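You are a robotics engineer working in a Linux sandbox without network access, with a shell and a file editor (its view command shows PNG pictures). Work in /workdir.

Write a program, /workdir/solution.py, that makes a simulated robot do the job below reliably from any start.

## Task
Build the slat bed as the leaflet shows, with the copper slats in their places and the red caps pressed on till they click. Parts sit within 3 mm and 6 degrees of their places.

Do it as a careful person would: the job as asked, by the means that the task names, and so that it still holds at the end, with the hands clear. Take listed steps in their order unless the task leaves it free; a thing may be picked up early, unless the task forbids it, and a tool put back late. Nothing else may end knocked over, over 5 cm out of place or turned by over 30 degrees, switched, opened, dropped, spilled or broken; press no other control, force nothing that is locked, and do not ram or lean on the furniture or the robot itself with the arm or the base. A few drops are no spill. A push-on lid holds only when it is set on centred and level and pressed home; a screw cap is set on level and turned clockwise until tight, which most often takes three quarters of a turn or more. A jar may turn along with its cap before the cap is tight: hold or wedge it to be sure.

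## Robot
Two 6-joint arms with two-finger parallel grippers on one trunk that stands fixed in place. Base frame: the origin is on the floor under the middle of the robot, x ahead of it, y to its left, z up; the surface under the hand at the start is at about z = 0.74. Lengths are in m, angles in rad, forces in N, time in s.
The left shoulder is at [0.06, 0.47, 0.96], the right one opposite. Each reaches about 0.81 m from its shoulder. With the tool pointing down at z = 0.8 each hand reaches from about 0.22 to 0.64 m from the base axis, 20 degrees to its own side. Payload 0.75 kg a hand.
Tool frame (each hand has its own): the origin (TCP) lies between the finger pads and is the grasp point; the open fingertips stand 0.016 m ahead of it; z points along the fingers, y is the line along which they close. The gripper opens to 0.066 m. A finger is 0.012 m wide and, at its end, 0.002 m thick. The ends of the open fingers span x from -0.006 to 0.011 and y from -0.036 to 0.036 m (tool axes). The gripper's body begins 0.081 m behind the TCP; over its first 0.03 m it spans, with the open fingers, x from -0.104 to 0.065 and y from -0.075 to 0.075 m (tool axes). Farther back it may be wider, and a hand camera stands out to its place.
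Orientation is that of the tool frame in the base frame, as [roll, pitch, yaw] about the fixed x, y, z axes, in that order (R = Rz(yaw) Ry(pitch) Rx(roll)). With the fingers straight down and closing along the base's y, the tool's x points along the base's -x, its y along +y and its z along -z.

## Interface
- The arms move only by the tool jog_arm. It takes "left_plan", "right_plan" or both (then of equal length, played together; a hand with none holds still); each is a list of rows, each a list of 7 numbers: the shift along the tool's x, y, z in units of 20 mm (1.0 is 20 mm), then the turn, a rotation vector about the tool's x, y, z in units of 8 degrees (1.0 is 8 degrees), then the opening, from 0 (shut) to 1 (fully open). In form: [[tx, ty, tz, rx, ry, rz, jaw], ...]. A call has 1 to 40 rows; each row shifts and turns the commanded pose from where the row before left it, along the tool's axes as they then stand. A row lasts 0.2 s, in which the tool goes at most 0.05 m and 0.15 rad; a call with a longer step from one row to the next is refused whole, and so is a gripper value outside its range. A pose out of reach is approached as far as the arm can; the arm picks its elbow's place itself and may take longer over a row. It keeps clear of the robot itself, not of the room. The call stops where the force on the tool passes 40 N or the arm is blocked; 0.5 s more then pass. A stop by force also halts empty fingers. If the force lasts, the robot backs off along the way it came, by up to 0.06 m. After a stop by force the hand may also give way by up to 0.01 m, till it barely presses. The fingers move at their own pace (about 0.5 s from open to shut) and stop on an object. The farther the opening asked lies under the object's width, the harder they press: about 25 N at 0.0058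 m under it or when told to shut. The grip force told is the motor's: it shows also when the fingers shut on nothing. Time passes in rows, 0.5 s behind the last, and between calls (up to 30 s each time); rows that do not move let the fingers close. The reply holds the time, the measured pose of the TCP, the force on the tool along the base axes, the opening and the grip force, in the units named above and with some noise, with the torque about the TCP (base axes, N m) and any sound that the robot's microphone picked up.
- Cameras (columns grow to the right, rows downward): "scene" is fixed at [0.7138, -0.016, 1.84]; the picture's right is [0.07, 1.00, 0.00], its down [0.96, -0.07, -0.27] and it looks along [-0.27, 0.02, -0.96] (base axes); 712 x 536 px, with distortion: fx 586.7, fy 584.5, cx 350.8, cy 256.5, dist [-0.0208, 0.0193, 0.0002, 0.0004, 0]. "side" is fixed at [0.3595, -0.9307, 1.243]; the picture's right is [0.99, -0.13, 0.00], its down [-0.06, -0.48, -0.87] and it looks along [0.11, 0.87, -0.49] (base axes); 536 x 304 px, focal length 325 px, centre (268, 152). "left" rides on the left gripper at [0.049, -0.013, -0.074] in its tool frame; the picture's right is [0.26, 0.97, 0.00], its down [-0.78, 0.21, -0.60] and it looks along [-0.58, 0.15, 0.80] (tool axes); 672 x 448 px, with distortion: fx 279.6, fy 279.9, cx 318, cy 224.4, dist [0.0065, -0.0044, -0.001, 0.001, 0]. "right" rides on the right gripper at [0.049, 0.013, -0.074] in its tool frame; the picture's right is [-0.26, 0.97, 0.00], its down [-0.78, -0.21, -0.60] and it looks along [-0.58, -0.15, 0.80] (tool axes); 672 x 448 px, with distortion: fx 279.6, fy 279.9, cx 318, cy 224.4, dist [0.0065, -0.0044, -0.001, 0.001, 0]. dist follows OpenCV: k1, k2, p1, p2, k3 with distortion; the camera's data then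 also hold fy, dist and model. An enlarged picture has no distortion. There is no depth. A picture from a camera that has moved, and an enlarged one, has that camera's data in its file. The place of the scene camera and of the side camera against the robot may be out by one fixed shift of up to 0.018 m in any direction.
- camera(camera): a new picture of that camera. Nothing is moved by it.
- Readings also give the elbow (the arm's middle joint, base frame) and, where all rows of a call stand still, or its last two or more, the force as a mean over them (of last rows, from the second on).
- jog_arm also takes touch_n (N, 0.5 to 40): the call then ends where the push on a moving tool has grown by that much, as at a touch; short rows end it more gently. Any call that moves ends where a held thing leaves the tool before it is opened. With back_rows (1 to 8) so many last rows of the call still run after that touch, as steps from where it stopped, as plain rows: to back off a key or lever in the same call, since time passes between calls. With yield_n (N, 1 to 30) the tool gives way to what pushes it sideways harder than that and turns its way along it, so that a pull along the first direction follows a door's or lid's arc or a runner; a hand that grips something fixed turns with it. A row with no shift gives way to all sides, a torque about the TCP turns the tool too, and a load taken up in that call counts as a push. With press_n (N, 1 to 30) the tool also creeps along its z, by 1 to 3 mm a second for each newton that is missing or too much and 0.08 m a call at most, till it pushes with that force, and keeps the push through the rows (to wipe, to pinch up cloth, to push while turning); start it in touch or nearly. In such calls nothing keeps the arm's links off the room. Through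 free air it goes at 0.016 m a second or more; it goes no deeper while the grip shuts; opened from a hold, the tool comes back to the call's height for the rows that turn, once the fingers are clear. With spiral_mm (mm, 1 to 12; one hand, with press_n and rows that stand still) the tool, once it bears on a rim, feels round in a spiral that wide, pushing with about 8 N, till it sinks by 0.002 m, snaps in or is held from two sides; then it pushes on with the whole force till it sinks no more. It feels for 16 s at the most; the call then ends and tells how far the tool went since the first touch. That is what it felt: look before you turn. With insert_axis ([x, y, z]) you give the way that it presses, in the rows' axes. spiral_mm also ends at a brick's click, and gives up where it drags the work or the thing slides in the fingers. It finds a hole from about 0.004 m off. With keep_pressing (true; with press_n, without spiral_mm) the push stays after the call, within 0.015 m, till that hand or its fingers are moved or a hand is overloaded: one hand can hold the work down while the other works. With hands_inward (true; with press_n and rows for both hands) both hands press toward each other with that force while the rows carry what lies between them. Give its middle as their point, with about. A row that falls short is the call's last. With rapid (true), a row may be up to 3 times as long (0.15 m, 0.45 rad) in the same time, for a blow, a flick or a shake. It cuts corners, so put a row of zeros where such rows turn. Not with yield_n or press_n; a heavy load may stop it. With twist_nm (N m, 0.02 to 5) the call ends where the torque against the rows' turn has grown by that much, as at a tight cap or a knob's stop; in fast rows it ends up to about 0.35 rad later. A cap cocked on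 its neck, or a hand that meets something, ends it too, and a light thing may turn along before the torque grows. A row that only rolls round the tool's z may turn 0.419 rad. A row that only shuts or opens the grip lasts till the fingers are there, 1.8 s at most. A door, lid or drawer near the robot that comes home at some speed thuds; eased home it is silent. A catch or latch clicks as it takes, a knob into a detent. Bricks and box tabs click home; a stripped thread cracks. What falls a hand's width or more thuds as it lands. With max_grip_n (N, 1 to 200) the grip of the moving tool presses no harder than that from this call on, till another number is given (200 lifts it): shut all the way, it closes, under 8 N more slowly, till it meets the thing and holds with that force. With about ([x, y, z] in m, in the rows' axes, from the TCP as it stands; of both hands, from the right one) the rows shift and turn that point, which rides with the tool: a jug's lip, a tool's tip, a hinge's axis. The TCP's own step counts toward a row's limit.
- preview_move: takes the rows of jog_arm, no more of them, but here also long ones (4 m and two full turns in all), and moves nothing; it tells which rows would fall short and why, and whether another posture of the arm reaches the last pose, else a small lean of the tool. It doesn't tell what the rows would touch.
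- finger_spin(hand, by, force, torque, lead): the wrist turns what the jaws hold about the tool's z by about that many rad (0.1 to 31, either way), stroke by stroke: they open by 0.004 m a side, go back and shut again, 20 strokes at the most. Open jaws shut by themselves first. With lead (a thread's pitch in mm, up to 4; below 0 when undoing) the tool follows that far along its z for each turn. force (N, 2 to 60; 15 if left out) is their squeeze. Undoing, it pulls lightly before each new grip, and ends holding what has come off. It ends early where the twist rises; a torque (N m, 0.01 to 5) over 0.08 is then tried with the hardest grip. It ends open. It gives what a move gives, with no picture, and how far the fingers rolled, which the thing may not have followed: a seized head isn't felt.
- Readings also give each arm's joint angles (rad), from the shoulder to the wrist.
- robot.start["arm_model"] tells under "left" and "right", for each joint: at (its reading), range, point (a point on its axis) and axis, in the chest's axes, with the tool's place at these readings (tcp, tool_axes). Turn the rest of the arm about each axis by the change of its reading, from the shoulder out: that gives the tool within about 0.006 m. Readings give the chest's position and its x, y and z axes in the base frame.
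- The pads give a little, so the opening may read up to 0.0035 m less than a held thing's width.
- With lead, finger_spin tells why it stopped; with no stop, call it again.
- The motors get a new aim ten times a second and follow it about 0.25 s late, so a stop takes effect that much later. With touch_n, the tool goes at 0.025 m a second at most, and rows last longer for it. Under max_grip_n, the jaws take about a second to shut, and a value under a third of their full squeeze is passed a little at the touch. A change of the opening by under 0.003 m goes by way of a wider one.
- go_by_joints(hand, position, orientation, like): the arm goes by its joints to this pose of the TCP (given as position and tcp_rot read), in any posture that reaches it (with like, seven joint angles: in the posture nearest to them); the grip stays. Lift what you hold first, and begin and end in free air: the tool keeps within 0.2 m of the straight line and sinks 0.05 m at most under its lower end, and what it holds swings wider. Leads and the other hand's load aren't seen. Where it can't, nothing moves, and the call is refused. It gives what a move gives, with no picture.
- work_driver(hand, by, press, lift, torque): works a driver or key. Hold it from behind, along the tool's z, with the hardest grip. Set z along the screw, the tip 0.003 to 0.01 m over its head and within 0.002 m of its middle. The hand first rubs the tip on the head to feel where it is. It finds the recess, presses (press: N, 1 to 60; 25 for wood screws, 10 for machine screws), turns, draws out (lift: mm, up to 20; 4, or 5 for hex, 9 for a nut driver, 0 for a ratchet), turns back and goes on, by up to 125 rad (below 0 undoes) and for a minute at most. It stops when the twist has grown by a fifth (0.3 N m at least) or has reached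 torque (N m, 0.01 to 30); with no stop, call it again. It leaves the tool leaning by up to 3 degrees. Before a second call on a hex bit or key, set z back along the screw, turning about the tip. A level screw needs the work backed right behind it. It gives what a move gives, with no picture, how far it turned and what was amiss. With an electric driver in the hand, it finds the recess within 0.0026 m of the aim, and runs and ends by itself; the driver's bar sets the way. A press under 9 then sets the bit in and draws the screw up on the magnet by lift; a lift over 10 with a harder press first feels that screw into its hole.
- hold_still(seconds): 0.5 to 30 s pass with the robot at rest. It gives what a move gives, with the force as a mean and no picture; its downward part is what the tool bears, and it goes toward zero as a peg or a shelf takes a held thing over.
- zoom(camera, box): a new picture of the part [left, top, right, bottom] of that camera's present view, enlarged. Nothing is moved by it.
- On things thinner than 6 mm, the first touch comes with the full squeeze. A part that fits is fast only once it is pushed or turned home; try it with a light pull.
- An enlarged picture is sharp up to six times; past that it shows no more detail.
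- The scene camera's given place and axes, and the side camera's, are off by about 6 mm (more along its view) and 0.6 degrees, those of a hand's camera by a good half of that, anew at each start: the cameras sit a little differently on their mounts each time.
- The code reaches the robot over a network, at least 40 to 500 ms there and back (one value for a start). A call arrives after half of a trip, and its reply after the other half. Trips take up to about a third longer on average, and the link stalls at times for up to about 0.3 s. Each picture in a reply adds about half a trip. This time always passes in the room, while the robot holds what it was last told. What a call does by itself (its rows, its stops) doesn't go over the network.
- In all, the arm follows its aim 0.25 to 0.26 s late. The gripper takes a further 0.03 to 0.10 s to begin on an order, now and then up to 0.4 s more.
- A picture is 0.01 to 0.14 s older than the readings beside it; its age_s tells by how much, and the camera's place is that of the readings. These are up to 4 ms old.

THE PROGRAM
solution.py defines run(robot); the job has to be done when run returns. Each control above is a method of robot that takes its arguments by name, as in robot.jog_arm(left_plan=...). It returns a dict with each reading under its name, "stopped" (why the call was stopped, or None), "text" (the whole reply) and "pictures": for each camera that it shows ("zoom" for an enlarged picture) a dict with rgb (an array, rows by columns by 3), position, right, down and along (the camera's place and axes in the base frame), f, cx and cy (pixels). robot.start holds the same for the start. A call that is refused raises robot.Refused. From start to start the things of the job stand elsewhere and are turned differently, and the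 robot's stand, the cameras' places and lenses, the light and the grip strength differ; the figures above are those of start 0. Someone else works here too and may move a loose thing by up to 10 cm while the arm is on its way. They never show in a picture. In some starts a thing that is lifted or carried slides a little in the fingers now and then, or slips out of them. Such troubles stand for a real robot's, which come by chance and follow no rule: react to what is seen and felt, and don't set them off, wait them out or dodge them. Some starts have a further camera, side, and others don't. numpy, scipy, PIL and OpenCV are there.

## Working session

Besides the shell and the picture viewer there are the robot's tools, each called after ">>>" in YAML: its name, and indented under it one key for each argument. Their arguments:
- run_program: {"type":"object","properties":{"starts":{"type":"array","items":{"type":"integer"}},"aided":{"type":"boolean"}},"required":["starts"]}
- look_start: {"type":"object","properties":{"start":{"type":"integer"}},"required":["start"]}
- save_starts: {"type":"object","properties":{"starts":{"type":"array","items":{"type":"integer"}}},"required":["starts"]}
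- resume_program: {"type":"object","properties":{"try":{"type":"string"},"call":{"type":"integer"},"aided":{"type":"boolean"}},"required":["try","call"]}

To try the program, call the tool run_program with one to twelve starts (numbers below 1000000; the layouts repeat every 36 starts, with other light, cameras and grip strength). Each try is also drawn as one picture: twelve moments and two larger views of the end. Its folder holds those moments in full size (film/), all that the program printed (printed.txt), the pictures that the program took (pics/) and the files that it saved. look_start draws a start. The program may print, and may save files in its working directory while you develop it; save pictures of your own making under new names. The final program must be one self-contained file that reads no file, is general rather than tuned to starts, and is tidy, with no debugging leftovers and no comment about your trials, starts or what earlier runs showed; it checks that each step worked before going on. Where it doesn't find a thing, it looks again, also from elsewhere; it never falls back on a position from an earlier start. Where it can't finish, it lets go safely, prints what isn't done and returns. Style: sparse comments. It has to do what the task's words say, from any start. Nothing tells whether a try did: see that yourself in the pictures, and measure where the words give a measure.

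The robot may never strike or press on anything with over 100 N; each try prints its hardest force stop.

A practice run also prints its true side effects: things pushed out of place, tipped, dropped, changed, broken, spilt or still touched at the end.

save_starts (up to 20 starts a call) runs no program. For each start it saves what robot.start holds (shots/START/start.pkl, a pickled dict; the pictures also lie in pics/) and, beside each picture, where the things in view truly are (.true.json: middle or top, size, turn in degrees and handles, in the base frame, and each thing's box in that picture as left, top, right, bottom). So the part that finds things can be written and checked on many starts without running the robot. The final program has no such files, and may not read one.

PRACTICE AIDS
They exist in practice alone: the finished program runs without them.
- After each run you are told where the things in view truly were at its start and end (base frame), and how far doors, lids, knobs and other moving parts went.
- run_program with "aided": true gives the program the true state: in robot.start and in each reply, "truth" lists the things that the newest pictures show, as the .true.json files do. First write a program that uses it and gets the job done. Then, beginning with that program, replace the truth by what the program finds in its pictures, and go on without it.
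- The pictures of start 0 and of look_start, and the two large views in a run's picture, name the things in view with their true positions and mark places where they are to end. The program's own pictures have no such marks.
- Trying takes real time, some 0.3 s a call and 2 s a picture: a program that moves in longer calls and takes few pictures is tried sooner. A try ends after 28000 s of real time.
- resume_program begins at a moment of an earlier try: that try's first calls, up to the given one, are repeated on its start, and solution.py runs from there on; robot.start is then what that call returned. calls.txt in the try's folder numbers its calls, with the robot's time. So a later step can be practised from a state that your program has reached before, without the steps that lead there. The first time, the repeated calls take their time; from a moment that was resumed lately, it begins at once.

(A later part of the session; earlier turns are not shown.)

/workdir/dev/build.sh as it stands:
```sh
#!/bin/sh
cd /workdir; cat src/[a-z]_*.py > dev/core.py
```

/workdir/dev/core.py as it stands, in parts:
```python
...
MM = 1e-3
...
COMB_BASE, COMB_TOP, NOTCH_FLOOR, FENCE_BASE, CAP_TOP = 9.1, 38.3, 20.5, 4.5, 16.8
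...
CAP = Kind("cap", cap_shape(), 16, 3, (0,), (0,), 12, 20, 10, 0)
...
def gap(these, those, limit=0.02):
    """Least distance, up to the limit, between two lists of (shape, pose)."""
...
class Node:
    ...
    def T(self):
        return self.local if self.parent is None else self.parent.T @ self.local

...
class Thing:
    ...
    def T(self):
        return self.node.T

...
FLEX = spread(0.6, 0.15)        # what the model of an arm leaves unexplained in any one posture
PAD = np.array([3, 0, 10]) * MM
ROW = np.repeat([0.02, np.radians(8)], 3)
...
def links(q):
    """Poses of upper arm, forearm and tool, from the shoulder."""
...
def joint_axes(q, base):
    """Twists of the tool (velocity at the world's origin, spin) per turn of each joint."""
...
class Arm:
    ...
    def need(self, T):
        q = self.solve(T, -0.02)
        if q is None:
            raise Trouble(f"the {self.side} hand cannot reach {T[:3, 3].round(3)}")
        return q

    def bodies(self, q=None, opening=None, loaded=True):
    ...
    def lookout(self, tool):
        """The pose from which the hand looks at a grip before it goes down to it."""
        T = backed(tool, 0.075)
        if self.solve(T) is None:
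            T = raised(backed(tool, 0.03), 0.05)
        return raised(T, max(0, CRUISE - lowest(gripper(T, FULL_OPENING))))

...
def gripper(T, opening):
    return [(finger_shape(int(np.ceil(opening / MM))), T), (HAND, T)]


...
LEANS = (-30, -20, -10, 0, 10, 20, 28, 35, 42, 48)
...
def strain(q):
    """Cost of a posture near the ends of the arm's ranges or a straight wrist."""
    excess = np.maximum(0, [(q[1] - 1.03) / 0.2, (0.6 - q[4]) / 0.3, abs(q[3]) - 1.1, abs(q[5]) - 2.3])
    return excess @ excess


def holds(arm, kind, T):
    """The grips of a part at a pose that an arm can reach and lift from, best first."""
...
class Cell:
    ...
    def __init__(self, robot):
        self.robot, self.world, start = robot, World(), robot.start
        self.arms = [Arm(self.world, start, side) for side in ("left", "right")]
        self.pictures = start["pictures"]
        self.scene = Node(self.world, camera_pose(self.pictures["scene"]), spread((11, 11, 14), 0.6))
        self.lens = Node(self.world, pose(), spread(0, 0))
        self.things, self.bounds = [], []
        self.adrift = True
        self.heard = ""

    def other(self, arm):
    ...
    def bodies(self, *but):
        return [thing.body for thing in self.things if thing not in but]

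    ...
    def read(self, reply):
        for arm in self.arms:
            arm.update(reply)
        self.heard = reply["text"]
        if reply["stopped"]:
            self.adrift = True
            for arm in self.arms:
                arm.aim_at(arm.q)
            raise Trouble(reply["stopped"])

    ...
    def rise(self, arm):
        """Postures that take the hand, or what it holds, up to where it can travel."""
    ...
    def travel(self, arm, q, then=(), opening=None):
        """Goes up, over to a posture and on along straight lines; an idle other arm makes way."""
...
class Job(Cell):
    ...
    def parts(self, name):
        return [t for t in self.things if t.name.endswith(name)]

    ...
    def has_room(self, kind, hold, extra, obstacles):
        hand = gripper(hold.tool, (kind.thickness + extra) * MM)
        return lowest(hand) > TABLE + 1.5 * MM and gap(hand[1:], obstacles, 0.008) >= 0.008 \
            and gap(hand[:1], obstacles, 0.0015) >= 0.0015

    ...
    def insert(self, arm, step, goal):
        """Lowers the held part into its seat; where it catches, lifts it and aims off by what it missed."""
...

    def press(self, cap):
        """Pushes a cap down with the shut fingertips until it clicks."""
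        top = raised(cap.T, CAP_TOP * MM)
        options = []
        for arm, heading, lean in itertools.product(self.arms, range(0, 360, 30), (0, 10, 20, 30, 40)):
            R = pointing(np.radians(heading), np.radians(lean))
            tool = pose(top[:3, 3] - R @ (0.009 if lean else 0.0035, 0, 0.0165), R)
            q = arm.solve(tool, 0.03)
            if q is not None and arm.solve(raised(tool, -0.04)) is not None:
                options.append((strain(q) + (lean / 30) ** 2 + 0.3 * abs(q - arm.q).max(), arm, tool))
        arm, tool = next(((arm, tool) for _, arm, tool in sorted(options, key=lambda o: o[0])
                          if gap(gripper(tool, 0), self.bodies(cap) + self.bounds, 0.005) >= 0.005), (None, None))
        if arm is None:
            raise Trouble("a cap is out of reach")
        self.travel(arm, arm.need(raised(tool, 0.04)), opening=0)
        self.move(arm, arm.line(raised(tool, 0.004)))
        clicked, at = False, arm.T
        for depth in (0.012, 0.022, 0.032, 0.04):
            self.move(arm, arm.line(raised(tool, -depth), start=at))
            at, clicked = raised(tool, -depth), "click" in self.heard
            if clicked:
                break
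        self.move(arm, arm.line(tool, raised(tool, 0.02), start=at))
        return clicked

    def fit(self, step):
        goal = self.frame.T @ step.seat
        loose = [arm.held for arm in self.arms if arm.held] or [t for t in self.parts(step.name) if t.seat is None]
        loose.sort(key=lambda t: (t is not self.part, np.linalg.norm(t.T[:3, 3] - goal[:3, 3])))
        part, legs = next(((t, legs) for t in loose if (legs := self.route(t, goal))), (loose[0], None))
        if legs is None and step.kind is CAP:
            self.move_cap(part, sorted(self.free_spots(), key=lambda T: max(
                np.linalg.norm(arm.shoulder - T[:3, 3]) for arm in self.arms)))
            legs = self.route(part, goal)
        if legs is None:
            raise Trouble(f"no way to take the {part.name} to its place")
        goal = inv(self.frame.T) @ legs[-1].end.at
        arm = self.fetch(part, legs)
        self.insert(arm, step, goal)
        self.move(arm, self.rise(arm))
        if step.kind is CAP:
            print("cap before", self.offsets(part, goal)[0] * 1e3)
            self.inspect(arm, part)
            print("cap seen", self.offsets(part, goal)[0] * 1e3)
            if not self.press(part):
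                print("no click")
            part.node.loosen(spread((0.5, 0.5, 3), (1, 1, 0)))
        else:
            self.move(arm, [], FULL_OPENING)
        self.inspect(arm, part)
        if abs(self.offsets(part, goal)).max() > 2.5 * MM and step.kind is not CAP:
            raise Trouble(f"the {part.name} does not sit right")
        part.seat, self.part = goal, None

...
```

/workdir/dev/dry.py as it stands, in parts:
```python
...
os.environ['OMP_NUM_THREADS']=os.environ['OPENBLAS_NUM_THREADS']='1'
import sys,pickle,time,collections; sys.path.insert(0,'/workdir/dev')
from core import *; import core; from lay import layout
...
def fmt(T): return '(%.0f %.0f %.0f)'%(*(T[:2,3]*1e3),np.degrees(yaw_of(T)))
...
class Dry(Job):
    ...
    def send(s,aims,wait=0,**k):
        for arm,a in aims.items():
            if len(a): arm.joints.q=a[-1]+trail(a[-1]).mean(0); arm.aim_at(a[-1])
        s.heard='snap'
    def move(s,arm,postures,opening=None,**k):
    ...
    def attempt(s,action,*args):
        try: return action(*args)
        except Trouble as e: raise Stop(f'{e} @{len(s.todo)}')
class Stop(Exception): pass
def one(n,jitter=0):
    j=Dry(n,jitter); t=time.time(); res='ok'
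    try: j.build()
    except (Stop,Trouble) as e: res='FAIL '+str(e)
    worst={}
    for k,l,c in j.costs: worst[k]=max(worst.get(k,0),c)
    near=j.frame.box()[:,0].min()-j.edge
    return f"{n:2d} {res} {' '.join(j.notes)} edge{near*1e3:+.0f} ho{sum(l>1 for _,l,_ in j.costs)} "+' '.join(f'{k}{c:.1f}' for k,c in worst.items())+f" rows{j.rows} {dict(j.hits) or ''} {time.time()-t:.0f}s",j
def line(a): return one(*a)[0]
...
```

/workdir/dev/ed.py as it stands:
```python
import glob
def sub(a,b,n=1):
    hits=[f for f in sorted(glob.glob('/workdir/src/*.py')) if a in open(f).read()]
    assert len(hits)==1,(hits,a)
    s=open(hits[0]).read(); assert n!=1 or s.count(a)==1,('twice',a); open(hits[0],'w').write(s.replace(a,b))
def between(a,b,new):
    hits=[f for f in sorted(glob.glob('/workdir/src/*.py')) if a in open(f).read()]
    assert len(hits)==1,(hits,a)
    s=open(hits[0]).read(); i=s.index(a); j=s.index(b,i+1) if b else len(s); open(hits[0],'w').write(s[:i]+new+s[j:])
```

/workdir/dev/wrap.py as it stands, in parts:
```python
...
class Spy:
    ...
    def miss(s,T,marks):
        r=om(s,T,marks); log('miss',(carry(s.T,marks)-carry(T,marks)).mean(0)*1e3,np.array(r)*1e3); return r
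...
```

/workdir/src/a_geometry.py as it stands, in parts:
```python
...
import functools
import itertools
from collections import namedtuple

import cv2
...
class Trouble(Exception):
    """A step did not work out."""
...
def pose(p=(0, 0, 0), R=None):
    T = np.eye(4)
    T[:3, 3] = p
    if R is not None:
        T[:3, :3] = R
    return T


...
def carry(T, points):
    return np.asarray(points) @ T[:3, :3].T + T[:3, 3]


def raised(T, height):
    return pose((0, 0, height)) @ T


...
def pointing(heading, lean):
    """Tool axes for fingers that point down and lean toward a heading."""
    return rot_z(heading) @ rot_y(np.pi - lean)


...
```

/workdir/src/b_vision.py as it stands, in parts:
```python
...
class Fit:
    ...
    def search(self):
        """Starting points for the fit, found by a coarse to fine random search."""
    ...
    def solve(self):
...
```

```bash
cd /workdir; PYTHONPATH=dev python - <<'EOF'
from ed import *
between('    def press(self, cap):','    def fit(self, step):','''    def thumb(self, cap, top):
        """An arm and a pose in which its shut fingertips rest on a cap's top."""
        options = []
        for arm, heading, lean in itertools.product(self.arms, range(0, 360, 20), (0, 10, 20, 30, 40, 48)):
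            R = pointing(np.radians(heading), np.radians(lean))
            tool = pose(top - R @ (0.009 if lean else 0.0035, 0, 0.0165), R)
            q = arm.solve(tool, 0.03)
            if q is not None and arm.solve(arm.lookout(tool)) is not None:
                options.append((strain(q) + (lean / 30) ** 2 + 0.3 * abs(q - arm.q).max(), arm, tool))
        for _, arm, tool in sorted(options, key=lambda o: o[0]):
            if gap(gripper(raised(tool, 0.003), 0), self.bodies(cap) + self.bounds, 0.005) >= 0.005:
                return arm, tool
        raise Trouble("a cap is out of reach")

    def press(self, cap, goal):
        """Pushes a cap down with the shut fingertips, harder and harder until it clicks."""
        arm, tool = self.thumb(cap, carry(self.frame.T @ goal, (0, 0, (CAP_TOP + 2) * MM)))
        self.travel(arm, arm.need(arm.lookout(tool)), opening=0)
        self.move(arm, arm.line(raised(tool, 0.015), tool))
        easy, drift = arm.aim, np.zeros(3)
        for force in (8, 14, 19, 23, 27, 31):
            J = joint_axes(arm.q, pose(-links(arm.q)[2][:3, 3]))
            drift = drift + 0.7 * (arm.T - tool)[:3, 3] * (1, 1, 0)
            aim = easy - GIVE * J[2] * force - np.linalg.solve(J, np.r_[drift, 0, 0, 0])
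            self.send({arm: list(np.linspace(arm.aim, aim, 4)[1:])})
            if self.clicked or arm.miss(tool, [PAD])[0] > 0.008:
                break
        self.send({arm: list(np.linspace(arm.aim, easy, 4)[1:])})
        self.move(arm, arm.line(raised(tool, 0.03)))

''')
sub('''        self.heard = ""
''','''        self.clicked = False
''')
sub('''        self.heard = reply["text"]
''','''        self.clicked |= bool(re.search(r"heard:.*(snap|click)", reply["text"]))
''')
sub('import itertools\n','import itertools\nimport re\n')
sub('''PAD = np.array''','''GIVE = np.array([4, 4.2, 3.8, 8, 8, 8]) * MM      # rad that the joints yield per N m
PAD = np.array''')
sub('''        self.insert(arm, step, goal)
        self.move(arm, self.rise(arm))
''','''        self.clicked = False
        self.insert(arm, step, goal)
        self.move(arm, self.rise(arm))
''')
sub('''            if not self.press(part):
                print("no click")
''','''            self.press(part, goal)
            if not self.clicked:
                print("no click")
''')
EOF
sh dev/build.sh; sed -i "s/s.heard='snap'/s.clicked=True/g; s/raise Stop(f'{e} @{len(s.todo)}')/raise Stop(f'{e} @{len(s.todo)} '+'<'.join(f.name for f in traceback.extract_tb(e.__traceback__)[:0:-1]))/; s/^import sys,pickle/import traceback,sys,pickle/" dev/dry.py; timeout 580 python dev/dry.py 2>&1 | grep -v "^cap"
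```

```text
 0 ok slide2 (448 -6 -144)>(428 -6 -144) edge-16 ho0 pa0.0 co0.0 sl0.0 fe0.0 ca0.6 rows3873  6s
 1 FAIL no place to stand a cap @2 move_cap<fit slide2 (596 -53 -87)>(456 -53 -87) edge-6 ho5 pa0.0 co0.2 sl1.6 fe0.2 ca0.0 rows4146  7s
 2 FAIL no way to take the cap to its place @4 fit slide2 (506 -59 1)>(406 11 1) edge-4 ho0 ca0.0 pa0.0 co0.7 sl0.4 fe1.1 rows2666  4s
 3 ok slide2 (482 -73 -174)>(402 -43 -174) edge-27 ho0 pa0.0 co0.0 sl0.8 fe0.0 ca0.8 rows3620  5s
 4 FAIL no place to stand a cap @2 move_cap<fit slide2 (563 27 170)>(443 57 180) edge-83 ho2 pa0.4 co0.7 sl0.6 fe0.5 ca0.2 rows3628  7s
 5 FAIL no way to take the cap to its place @3 fit slide2 (512 1 85)>(362 21 85) edge+30 ho0 pa0.0 co0.0 sl0.5 fe0.0 ca0.5 rows2876  5s
 6 FAIL no way to take the cap to its place @2 fit slide2 (547 45 -142)>(467 35 -142) edge-76 ho0 pa0.2 co0.3 sl0.1 fe0.3 ca0.6 rows3064  4s
 7 FAIL no way to take the cap to its place @1 fit fakecap slide2 (571 -15 162)>(441 -15 162) edge-108 ho5 pa0.0 co0.8 sl1.3 fe1.3 ca0.2 rows4178  6s
 8 ok slide2 (573 19 -10)>(433 49 0) edge-42 ho2 pa0.2 co1.5 sl0.6 fe1.1 ca0.4 rows4031  6s
 9 FAIL the left hand cannot reach [0.5 0.3 0.9] @7 need<poise<take<fetch<fit fakecap fakecap slide2 (571 27 -3)>(431 57 -3) edge-57 ho1 pa0.2 co1.5 sl0.5 rows2242  3s
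10 ok fakecap slide2 (498 -24 -13)>(418 -44 -13) edge-7 ho3 pa0.0 co0.2 sl1.1 fe0.5 ca0.5 rows3702  5s
11 ok slide2 (512 -102 -92)>(402 -92 -92) edge+32 ho5 pa0.0 co0.0 sl1.2 fe0.0 ca0.3 rows4246  5s
12 FAIL no way to take the cap to its place @1 fit slide2 (558 -30 -171)>(428 -0 -171) edge-89 ho0 ca0.3 pa0.0 co0.4 sl0.5 fe0.5 rows3468  5s
13 FAIL the right hand cannot reach [ 0.5 -0.3  0.9] @17 need<poise<take<fetch<fit slide2 (466 6 177)>(406 16 177) edge-22 ho0 pa0.0 co1.0 rows655  1s
14 FAIL the left hand cannot reach [0.6 0.3 0.9] @14 need<poise<take<fetch<fit slide1 (645 -111 -93)>(475 -101 -93) edge+1 ho2 ca0.0 pa0.0 co0.0 sl3.3 rows1610 {'cap:set_down': 2} 3s
15 ok slide2 (504 -14 175)>(404 26 175) edge-21 ho2 ca0.2 pa0.0 co1.5 sl0.5 fe0.7 rows3959  6s
16 ok slide2 (470 60 16)>(420 -0 16) edge-10 ho0 ca0.7 pa0.0 co0.2 sl0.2 fe0.2 rows3687  6s
17 ok slide2 (489 2 -90)>(359 2 -90) edge+45 ho1 pa0.0 co0.0 sl0.8 fe0.0 ca2.5 rows3951  6s
18 ok  edge+157 ho8 pa0.0 co0.1 sl1.2 fe0.2 ca0.2 rows4694  6s
19 FAIL the left hand cannot reach [0.5 0.3 0.9] @7 need<poise<take<fetch<fit slide2 (552 -62 -7)>(462 -102 -7) edge-19 ho6 pa0.0 co0.0 sl1.1 rows2698  4s
20 FAIL no way to take the cap to its place @2 fit slide2 (514 34 -89)>(364 54 -89) edge+3 ho0 pa0.0 co0.2 sl0.2 fe0.2 ca0.2 rows3285  5s
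21 FAIL the right hand cannot reach [ 0.5 -0.3  0.9] @6 need<poise<take<fetch<fit fakecap slide2 (481 2 -28)>(441 -18 -28) edge-7 ho7 pa0.0 co1.6 sl1.2 fe0.9 rows3088  5s
22 FAIL the left hand cannot reach [0.6 0.4 0.9] @13 need<poise<take<fetch<fit slide2 (541 -90 167)>(471 -100 167) edge-17 ho3 pa0.0 co0.1 sl1.6 rows1421  2s
23 ok  edge+43 ho4 pa0.0 co0.0 sl1.1 fe0.0 ca0.3 rows3919  5s
24 ok slide2 (503 -23 21)>(433 -13 21) edge-46 ho0 pa0.0 co0.2 sl0.3 fe0.2 ca1.2 rows3462  6s
25 ok slide2 (484 -92 179)>(374 -82 179) edge+3 ho0 pa0.0 co0.0 sl1.2 fe0.0 ca0.2 rows3722  6s
26 FAIL no way to take the cap to its place @1 fit slide2 (451 -3 179)>(411 7 179) edge-2 ho0 pa0.0 co0.7 sl0.6 fe1.7 ca0.2 rows3494  6s
27 ok slide2 (538 -50 -88)>(388 -40 -88) edge+15 ho3 ca0.9 pa0.0 co0.0 sl1.2 fe0.0 rows4273  6s
28 FAIL the right hand cannot reach [ 0.5 -0.2  0.9] @13 need<line<rise<fit  edge+113 ho4 pa0.0 co0.0 sl1.2 rows1850  2s
29 FAIL no way to take the cap to its place @4 fit fakecap slide2 (551 -18 -1)>(411 22 -1) edge-59 ho1 pa0.0 co1.9 sl0.6 fe1.1 ca0.0 rows2722  5s
30 FAIL the right hand cannot reach [0.4 0.  0.9]  edge+140 ho8 pa0.0 co0.2 sl1.2 fe0.4 ca0.3 rows5073  8s
multiprocessing.pool.RemoteTraceback: 
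"""
Traceback (most recent call last):
  File "/workdir/dev/dry.py", line 73, in line
    def line(a): return one(*a)[0]
                        ~~~^^^^
  File "/workdir/dev/dry.py", line 67, in one
    try: j.build()
         ~~~~~~~^^
  File "/workdir/dev/core.py", line 1784, in build
    self.calibrate(arm)
    ~~~~~~~~~~~~~~^^^^^
  File "/workdir/dev/core.py", line 1335, in calibrate
    first = min(options, key=lambda o: strain(o[0]) + abs(o[0][3:]).max() / 3 + (o[1] is middle))
ValueError: min() iterable argument is empty
"""

The above exception was the direct cause of the following exception:

Traceback (most recent call last):
  File "/workdir/dev/dry.py", line 78, in <module>
    for l in p.imap(line,[(n,jit) for n in (list(map(int,sys.argv[1:])) or range(36))]): print(l,flush=True)
             ~~~~~~^^^^^^^^^^^^^^^^^^^^^^^^^^^^^^^^^^^^^^^^^^^^^^^^^^^^^^^^^^^^^^^^^^^^
ValueError: min() iterable argument is empty
```

```bash
cd /workdir; cat > dev/t27.py <<'EOF'
import sys; sys.path.insert(0,'/workdir/dev')
from dry import *
for n in map(int,sys.argv[1:]):
    l,j=one(n); print(l[:60]); st=j.todo[0]; goal=j.frame.T@st.seat
    caps=[t for t in j.parts('cap') if t.seat is None]; ob=j.bodies(caps[0])+j.bounds
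    print(' goal',fmt(goal),[round(np.linalg.norm((goal[:3,3]-a.shoulder)[:2]),3) for a in j.arms],'caps',[fmt(c.T) for c in caps])
    for a in j.arms:
        H=holds(a,CAP,goal); print('  ',a.side,'ends',sorted({LEANS[h.grip] for h in H}),'free',sorted({LEANS[h.grip] for h in H if j.has_room(CAP,h,CAP.slack,ob)}),end=' ')
        for c in caps:
            H=holds(a,CAP,c.T); print('| st',sorted({LEANS[h.grip] for h in H if j.has_room(CAP,h,CAP.wide,j.bodies(c)+j.bounds) and LEANS[h.grip]>=20}),end='')
        print()
EOF
python dev/t27.py 2 5 6 7 12 20 26 29 | grep -v "^cap"
```

```text
 2 FAIL no way to take the cap to its place @4 fit slide2 (5
 goal (548 89 1) [np.float64(0.619), np.float64(0.742)] caps ['(438 -605 0)', '(497 -573 0)', '(287 -141 90)', '(290 -385 0)']
   left ends [-30, -20, -10, 10, 20, 28, 35, 42, 48] free [-30, -20, -10, 10, 20, 28, 35, 42, 48] | st []| st []| st []| st []
   right ends [] free [] | st [20, 28, 35, 42, 48]| st [20, 28, 35, 42, 48]| st [20, 28, 35, 42, 48]| st [20, 28, 35, 42, 48]
 5 FAIL no way to take the cap to its place @3 fit slide2 (5
 goal (450 157 85) [np.float64(0.5), np.float64(0.738)] caps ['(500 -42 -180)', '(405 -484 0)', '(325 -515 0)']
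   left ends [-30, -20, -10, 0, 10, 20, 28, 35, 42, 48] free [-30, -20, -10, 0, 10, 20, 28, 35, 42, 48] | st []| st []| st []
   right ends [48] free [] | st []| st [20, 28, 35, 42, 48]| st [20, 28, 35, 42, 48]
 6 FAIL no way to take the cap to its place @2 fit slide2 (5
 goal (626 63 -142) [np.float64(0.698), np.float64(0.778)] caps ['(393 -448 0)', '(558 -72 90)']
   left ends [-30, 35, 42, 48] free [-30, 35] | st []| st []
   right ends [] free [] | st [20, 28, 35, 42, 48]| st [28, 35, 42, 48]
 7 FAIL no way to take the cap to its place @1 fit fakecap s
 goal (600 13 162) [np.float64(0.708), np.float64(0.725)] caps ['(407 -159 60)']
   left ends [35, 42, 48] free [] | st []
   right ends [42, 48] free [] | st [20, 28, 35, 42, 48]
12 FAIL no way to take the cap to its place @1 fit slide2 (5
 goal (557 97 -171) [np.float64(0.621), np.float64(0.755)] caps ['(383 -144 120)']
   left ends [-30, -20, -10, 10, 20, 28, 35, 42, 48] free [-30, -20, -10, 10, 20, 28, 35, 42, 48] | st []
   right ends [] free [] | st [20, 28, 35, 42, 48]
20 FAIL no way to take the cap to its place @2 fit slide2 (5
 goal (437 198 -89) [np.float64(0.465), np.float64(0.768)] caps ['(499 -32 -90)', '(455 -511 0)']
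   left ends [-30, -20, -10, 0, 10, 20, 28, 35, 42, 48] free [-30, -20, -10, 0, 10, 20, 28, 35, 42, 48] | st []| st []
   right ends [] free [] | st []| st [20, 28, 35, 42, 48]
26 FAIL no way to take the cap to its place @1 fit slide2 (4
 goal (555 80 179) [np.float64(0.63), np.float64(0.74)] caps ['(290 -130 -0)']
   left ends [-30, -20, 20, 28, 35, 42, 48] free [-30, -20, 20, 28, 35, 42, 48] | st []
   right ends [48] free [] | st [20, 28, 35, 42, 48]
29 FAIL no way to take the cap to its place @4 fit fakecap s
 goal (555 95 -1) [np.float64(0.621), np.float64(0.752)] caps ['(638 -432 0)', '(336 -385 0)', '(387 -114 150)', '(442 -482 -3)']
   left ends [-30, -20, -10, 10, 20, 28, 35, 42, 48] free [-30, -20, -10, 10, 20, 28, 35, 42, 48] | st []| st []| st []| st []
   right ends [] free [] | st [20, 28, 35]| st [20, 28, 35, 42, 48]| st [20, 28, 35, 42, 48]| st [20, 28, 35, 42, 48]
```

```bash
cd /workdir; ls; wc -l src/*.py; cat src/a_geometry.py
```

```text
dev
pics
runs
shots
solution.py
src
start0
v
  367 src/a_geometry.py
  372 src/b_vision.py
  274 src/c_arm.py
  158 src/d_cell.py
  624 src/e_job.py
 1795 total
"""Builds the slat bed of the leaflet with both arms.

Things are located by fitting their edges to the camera pictures. One Kalman filter holds their
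places together with the errors of the cameras and arms, so each picture also calibrates the robot.
"""
import functools
import itertools
import re
from collections import namedtuple

import cv2
import numpy as np
from scipy.spatial import ConvexHull

cv2.setNumThreads(1)

MM = 1e-3
TABLE = 0.74
CRUISE = TABLE + 0.108          # nothing that travels hangs lower than this
COPPER_SLOTS = (3, 5, 6, 8)
PITCH = 26
FULL_OPENING = 0.066


class Trouble(Exception):
    """A step did not work out."""


# ---------------------------------------------------------------- poses

def pose(p=(0, 0, 0), R=None):
    T = np.eye(4)
    T[:3, 3] = p
    if R is not None:
        T[:3, :3] = R
    return T


def rot_y(a):
    c, s = np.cos(a), np.sin(a)
    return np.array([[c, 0, s], [0, 1, 0], [-s, 0, c]])


def rot_z(a):
    c, s = np.cos(a), np.sin(a)
    return np.array([[c, -s, 0], [s, c, 0], [0, 0, 1]])


def flat(x, y, z, yaw=0.0):
    return pose((x, y, z), rot_z(yaw))


def yaw_of(T):
    return np.arctan2(T[1, 0], T[0, 0])


def twist(v):
    return pose(v[:3], cv2.Rodrigues(np.array(v[3:], float))[0])


def untwist(T):
    return np.r_[T[:3, 3], cv2.Rodrigues(T[:3, :3])[0].ravel()]


def inv(T):
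    return pose(-T[:3, 3] @ T[:3, :3], T[:3, :3].T)


def carry(T, points):
    return np.asarray(points) @ T[:3, :3].T + T[:3, 3]


def raised(T, height):
    return pose((0, 0, height)) @ T


def backed(T, distance):
    return T @ pose((0, 0, -distance))


def between(A, B, share):
    return A @ twist(share * untwist(inv(A) @ B))


def pointing(heading, lean):
    """Tool axes for fingers that point down and lean toward a heading."""
    return rot_z(heading) @ rot_y(np.pi - lean)


def spread(mm, degrees):
    return np.r_[np.broadcast_to(mm, 3) * MM, np.radians(np.broadcast_to(degrees, 3))]


# ---------------------------------------------------------------- shapes (in mm)

def corners(xs, ys, zs):
    return np.array(list(itertools.product(xs, ys, zs)), float)


def rectangle(x0, x1, y0, y1, z):
    return [(x0, y0, z), (x1, y0, z), (x1, y1, z), (x0, y1, z)]


def rounded(half_x, half_y, radius, z):
    return [(sx * (half_x - radius) + radius * np.cos(a), sy * (half_y - radius) + radius * np.sin(a), z)
            for k, (sx, sy) in enumerate([(1, 1), (-1, 1), (-1, -1), (1, -1)])
            for a in (k + np.arange(4) / 3) * np.pi / 2]


def circle(x, y, z, radius, n):
    return [(x + radius * np.cos(a), y + radius * np.sin(a), z) for a in np.arange(n) * 2 * np.pi / n]


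def along_edges(edges, step):
    """Points along line segments, with their directions, segment numbers and spacings."""
    first, run = edges[:, 0], edges[:, 1] - edges[:, 0]
    length = np.linalg.norm(run, axis=1)
    count = np.maximum(1, (length / step).astype(int))
    k = np.repeat(np.arange(len(edges)), count)
    share = (np.arange(len(k)) - np.repeat(np.cumsum(count) - count, count) + 0.5) / count[k]
    return first[k] + run[k] * share[:, None], (run / length[:, None])[k], k, (length / count)[k]


class Shape:
    """Edges to be seen, and convex solids that hide things or collide."""

    def __init__(self):
        self.edges, self.hulls, self.posts = [], [], []

    def line(self, points, closed=False):
        points = np.array(points, float) * MM
        self.edges += list(zip(points, np.roll(points, -1, 0)))[:None if closed else -1]

    def solid(self, points):
        self.hulls.append(np.array(points, float) * MM)

    def prism(self, near, far):
        self.line(near, True)
        self.line(far, True)
        for pair in zip(near, far):
            self.line(pair)

    def plate(self, profile, thickness):
        self.prism(*([(x, y, z) for x, z in profile] for y in (-thickness / 2, thickness / 2)))

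    def block(self, near, far):
        self.prism(near, far)
        self.solid(near + far)

    def post(self, x, y, radius, z0, z1):
        self.posts.append(np.array([x, y, radius, z0, z1]) * MM)
        self.solid(circle(x, y, z0, radius, 8) + circle(x, y, z1, radius, 8))

    def done(self):
        self.edges = np.array(self.edges)
        planes = [np.unique(ConvexHull(h).equations.round(7), axis=0) for h in self.hulls]
        most = max(map(len, planes))
        self.planes = np.array([np.resize(p, (most, 4)) for p in planes])
        vertices = np.vstack(self.hulls)
        self.low, self.high = vertices.min(0), vertices.max(0)
        self.box = corners(*zip(self.low, self.high))
        self.vertices = vertices
        self.skin = np.vstack([vertices, along_edges(self.edges, 5 * MM)[0]])
        return self


FLOOR, BLOCK_TOP, PIN_TOP, COMB_Y, PIN_X, PIN_Y = 6.9, 49.4, 66, 54, 143, 76
COMB_BASE, COMB_TOP, NOTCH_FLOOR, FENCE_BASE, CAP_TOP = 9.1, 38.3, 20.5, 4.5, 16.8
NOTCHES = (np.arange(10) - 4.5) * PITCH
TRAY_SIZE, TRAY_FLOOR, HOLDER_FLOOR, TRAY_COMBS = (170, 137.5), 5, 9, (107.5, 77.5)
RACK_SIZE = (100, 138.5)


def frame_shape():
    s = Shape()
    length, width, wall, inner, block = 152, 90, 43.2, 86.4, (136.2, 148)
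    s.line(rectangle(-length, length, -width, width, 2.9), True)
    s.line(rectangle(-block[0], block[0], -inner, inner, FLOOR), True)
    s.solid(corners((-length, length), (-width, width), (0, FLOOR)))
    near, far, top, bevel = COMB_Y - 2.5, COMB_Y + 2.5, BLOCK_TOP, 2
    middle = [(-near, FLOOR), (-near, top - bevel), (bevel - near, top), (near - bevel, top),
              (near, top - bevel), (near, FLOOR)]
    outer = [(far, FLOOR), (far, top - bevel), (far + bevel, top), (86, top), (86, FLOOR)]
    for e in (1, -1):
        s.line([(-length, e * width, 2.9), (-length, e * width, wall), (length, e * width, wall),
                (length, e * width, 2.9)])
        s.line([(-block[0], e * inner, wall), (block[0], e * inner, wall)])
        s.line([(e * length, -inner, 45.4), (e * length, inner, 45.4)])
        s.solid(corners((-length, length), (e * width, e * inner), (0, wall)))
        s.solid(corners((e * length, e * block[1]), (-inner, inner), (0, 45.4)))
        for profile in (middle, outer, [(-y, z) for y, z in outer]):
            s.line([(e * block[0], y, z) for y, z in profile])
            s.line([(e * block[1], y, z) for y, z in profile[1:-1]])
            for y, z in profile[1:-1]:
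                s.line([(e * x, y, z) for x in block])
            s.solid([(e * x, y, z) for y, z in profile for x in block])
        for y in (PIN_Y, -PIN_Y):
            s.post(e * PIN_X, y, 3.5, top, PIN_TOP - 1.1)
            s.line(circle(e * PIN_X, y, PIN_TOP - 1.1, 3.5, 12), True)
            s.line(circle(e * PIN_X, y, PIN_TOP, 2.4, 8), True)
    return s.done()


def pan_shape():
    s = Shape()
    s.line(rounded(100, 37, 6, 19), True)
    s.line(rounded(97.5, 34.5, 4, 19), True)
    s.line(rounded(100, 37, 6, 0.5), True)
    s.solid(corners((-97, 97), (-34, 34), (0, 2)))
    for e in (1, -1):
        s.solid(corners((-94, 94), (e * 34.7, e * 36.8), (0, 19)))
        s.solid(corners((e * 97.7, e * 99.8), (-31, 31), (0, 19)))
    return s.done()


def comb_shape():
    s = Shape()
    length, top, bevel = 147, COMB_TOP, 2
    profile = [(length, top), (length, bevel), (length - bevel, 0), (bevel - length, 0),
               (-length, bevel), (-length, top)]
    for x in NOTCHES:
        profile += [(x - 4, top), (x - 2, top - bevel), (x - 2, NOTCH_FLOOR), (x + 2, NOTCH_FLOOR),
                    (x + 2, top - bevel), (x + 4, top)]
    s.plate(profile, 4)
    s.solid(corners((bevel - length, length - bevel), (-2, 2), (0, NOTCH_FLOOR)))
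    for a, b in zip(np.r_[-length, NOTCHES + 2], np.r_[NOTCHES - 2, length]):
        tooth = [(a, bevel), (b, bevel), (a, top - bevel), (b, top - bevel), (a + bevel, top), (b - bevel, top)]
        s.solid([(x, y, z) for x, z in tooth for y in (-2, 2)])
    return s.done()


def slat_shape():
    s = Shape()
    half = [(83, 0), (85, 2), (85, 19.2), (64, 19.2), (64, 37.6), (62, 39.6)]
    s.plate(half + [(-x, z) for x, z in half[::-1]], 2.6)
    for piece in (half[:3], [(64, 0)] + half[4:]):
        s.solid([(e * x, y, z) for x, z in piece for e in (1, -1) for y in (-1.3, 1.3)])
    return s.done()


def fence_shape():
    s = Shape()
    s.block(rectangle(-152, 152, -10, 10, 0), rectangle(-152, 152, -10, 10, FENCE_BASE))
    s.block(rectangle(-104.6, 104.6, -2.8, 2.8, FENCE_BASE), rectangle(-104.6, 104.6, -2.8, 2.8, 35.3))
    for x in (PIN_X, -PIN_X):
        s.line(circle(x, 0, FENCE_BASE, 4.3, 12), True)
    return s.done()


def cap_shape():
    s = Shape()
    s.post(0, 0, 8, 0, CAP_TOP - 0.8)
    s.line(circle(0, 0, CAP_TOP - 0.8, 8, 16), True)
    s.line(circle(0, 0, 0, 8, 16), True)
    return s.done()


def tray_shape(size, holders):
    s = Shape()
    x, y = size
    s.line(rounded(x, y, 12, 9), True)
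    s.line(rounded(x - 4, y - 4, 8, 9), True)
    s.solid(corners((4 - x, x - 4), (4 - y, y - 4), (0, TRAY_FLOOR)))
    for e in (1, -1):
        s.solid(corners((12 - x, x - 12), (e * (y - 4), e * y), (0, 9)))
        s.solid(corners((e * (x - 4), e * x), (12 - y, y - 12), (0, 9)))
        s.solid(corners((e * (holders[0] - 5), e * (holders[0] + 5)), holders[1:], (TRAY_FLOOR, 20)))
    return s.done()


@functools.lru_cache(None)
def finger_shape(opening_mm):
    s = Shape()
    g = opening_mm / 2
    levels = [(16.5, -3, 10, 0, 2.5), (0, -9, 13, 0, 9), (-22, -18, 18, 1.5, 20), (-46, -29, 31, 4, 29),
              (-75, -24, 24, 6, 29)]
    for e in (1, -1):
        faces = [rectangle(x0, x1, e * (g + y0), e * (g + y1), z) for z, x0, x1, y0, y1 in levels]
        for near, far in zip(faces, faces[1:]):
            s.block(near, far)
    return s.done()


def hand_shape():
    s = Shape()
    s.block(rectangle(-24, 24, -78, 78, -73), rectangle(-36, 33, -78, 78, -102))
    s.block(rectangle(-42, 42, -40, 40, -102), rectangle(-42, 42, -42, 42, -235))
    s.block(rectangle(-110, -40, -27, 27, -92), rectangle(-120, -40, -27, 27, -122))
    s.block(rectangle(-120, -40, -27, 27, -122), rectangle(-82, -40, -27, 27, -141))
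    s.block(rectangle(42, 62, -27, 27, -70), rectangle(24, 68, -27, 27, -94))
    return s.done()


def link_shape():
    s = Shape()
    s.block(rectangle(-45, 45, -50, 50, -45), rectangle(-40, 40, -42, 42, 300))
    return s.done()


def backdrop_shape():
    """Space kept free for what stands behind the work, such as the leaflet."""
    s = Shape()
    s.block(rectangle(0, 300, -900, 900, 0), rectangle(130, 300, -900, 900, 330))
    return s.done()


def sweep_shape():
    """The frame with room for the fingers that slide it."""
    s = Shape()
    s.block(rectangle(-160, 160, -98, 98, 0), rectangle(-160, 160, -98, 98, 60))
    return s.done()


FRAME, HAND, LINK, BACKDROP, SWEEP = frame_shape(), hand_shape(), link_shape(), backdrop_shape(), sweep_shape()
TRAY, RACK = tray_shape(TRAY_SIZE, (100, 65, 120)), tray_shape(RACK_SIZE, (50, -128, 128))

# tip: height of the fingertips on the part; offsets, walls: where it may be gripped; turns: symmetry;
# wide, slack: opening added to take it and to let it go; weight in N
Kind = namedtuple("Kind", "name shape thickness tip offsets walls turns wide slack weight")
PAN = Kind("pan", pan_shape(), 2.7, 4.5, (-40, -20, 0, 20, 40), (35.8, -35.8), 2, 18, 10, 1.3)
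COMB = Kind("comb", comb_shape(), 4, 16, (-52, -26, 0, 26, 52), (0,), 2, 16, 7, 3.2)
SLAT = Kind("slat", slat_shape(), 2.6, 18, (-40, -27, -14, 0, 14, 27, 40), (0,), 2, 13, 7, 1.2)
FENCE = Kind("fence", fence_shape(), 5.6, 15, (-50, -25, 0, 25, 50), (0,), 2, 18, 6, 1.7)
CAP = Kind("cap", cap_shape(), 16, 3, (0,), (0,), 12, 20, 10, 0)


def distance_to(shape, T, points, limit):
    local = (points - T[:3, 3]) @ T[:3, :3]
    local = local[((local > shape.low - limit) & (local < shape.high + limit)).all(1)]
    if not len(local):
        return limit
    planes = shape.planes.reshape(-1, 4)
    depth = (local @ planes[:, :3].T + planes[:, 3]).reshape(len(local), *shape.planes.shape[:2])
    return min(limit, depth.max(2).min())


def gap(these, those, limit=0.02):
    """Least distance, up to the limit, between two lists of (shape, pose)."""
    for (a, A), (b, B) in itertools.product(these, those):
        box = carry(inv(A) @ B, b.box)
        if (box.min(0) < a.high + limit).all() and (box.max(0) > a.low - limit).all():
            limit = min(distance_to(a, A, carry(B, b.skin), limit), distance_to(b, B, carry(A, a.skin), limit))
            if limit <= 0:
                break
    return limit


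def lowest(bodies):
    return min((shape.vertices @ T[2, :3]).min() + T[2, 3] for shape, T in bodies)


def hidden(eye, points, bodies):
    """Which points the bodies hide from the eye."""
    out = np.zeros(len(points), bool)
    for shape, T in bodies:
        origin, rays = (eye - T[:3, 3]) @ T[:3, :3], (points - eye) @ T[:3, :3] + 1e-12
        a, b = (shape.low - origin) / rays, (shape.high - origin) / rays
        enter, leave = np.minimum(a, b).max(1), np.maximum(a, b).min(1)
        near = np.flatnonzero(~out & (np.maximum(enter, 0) < np.minimum(leave, 1)))
        if len(near):
            height = shape.planes[..., :3] @ origin + shape.planes[..., 3] + 0.35 * MM
            outside = height.max(1) > 0.004
            planes = shape.planes[outside]
            slope = (rays[near] @ planes[..., :3].reshape(-1, 3).T).reshape(len(near), *planes.shape[:2])
            t = -height[outside] / (slope + 1e-15)
            out[near] = (np.where(slope < 0, t, 0).max(2) < np.where(slope >= 0, t, 1).min(2)).any(1)
    return out
```

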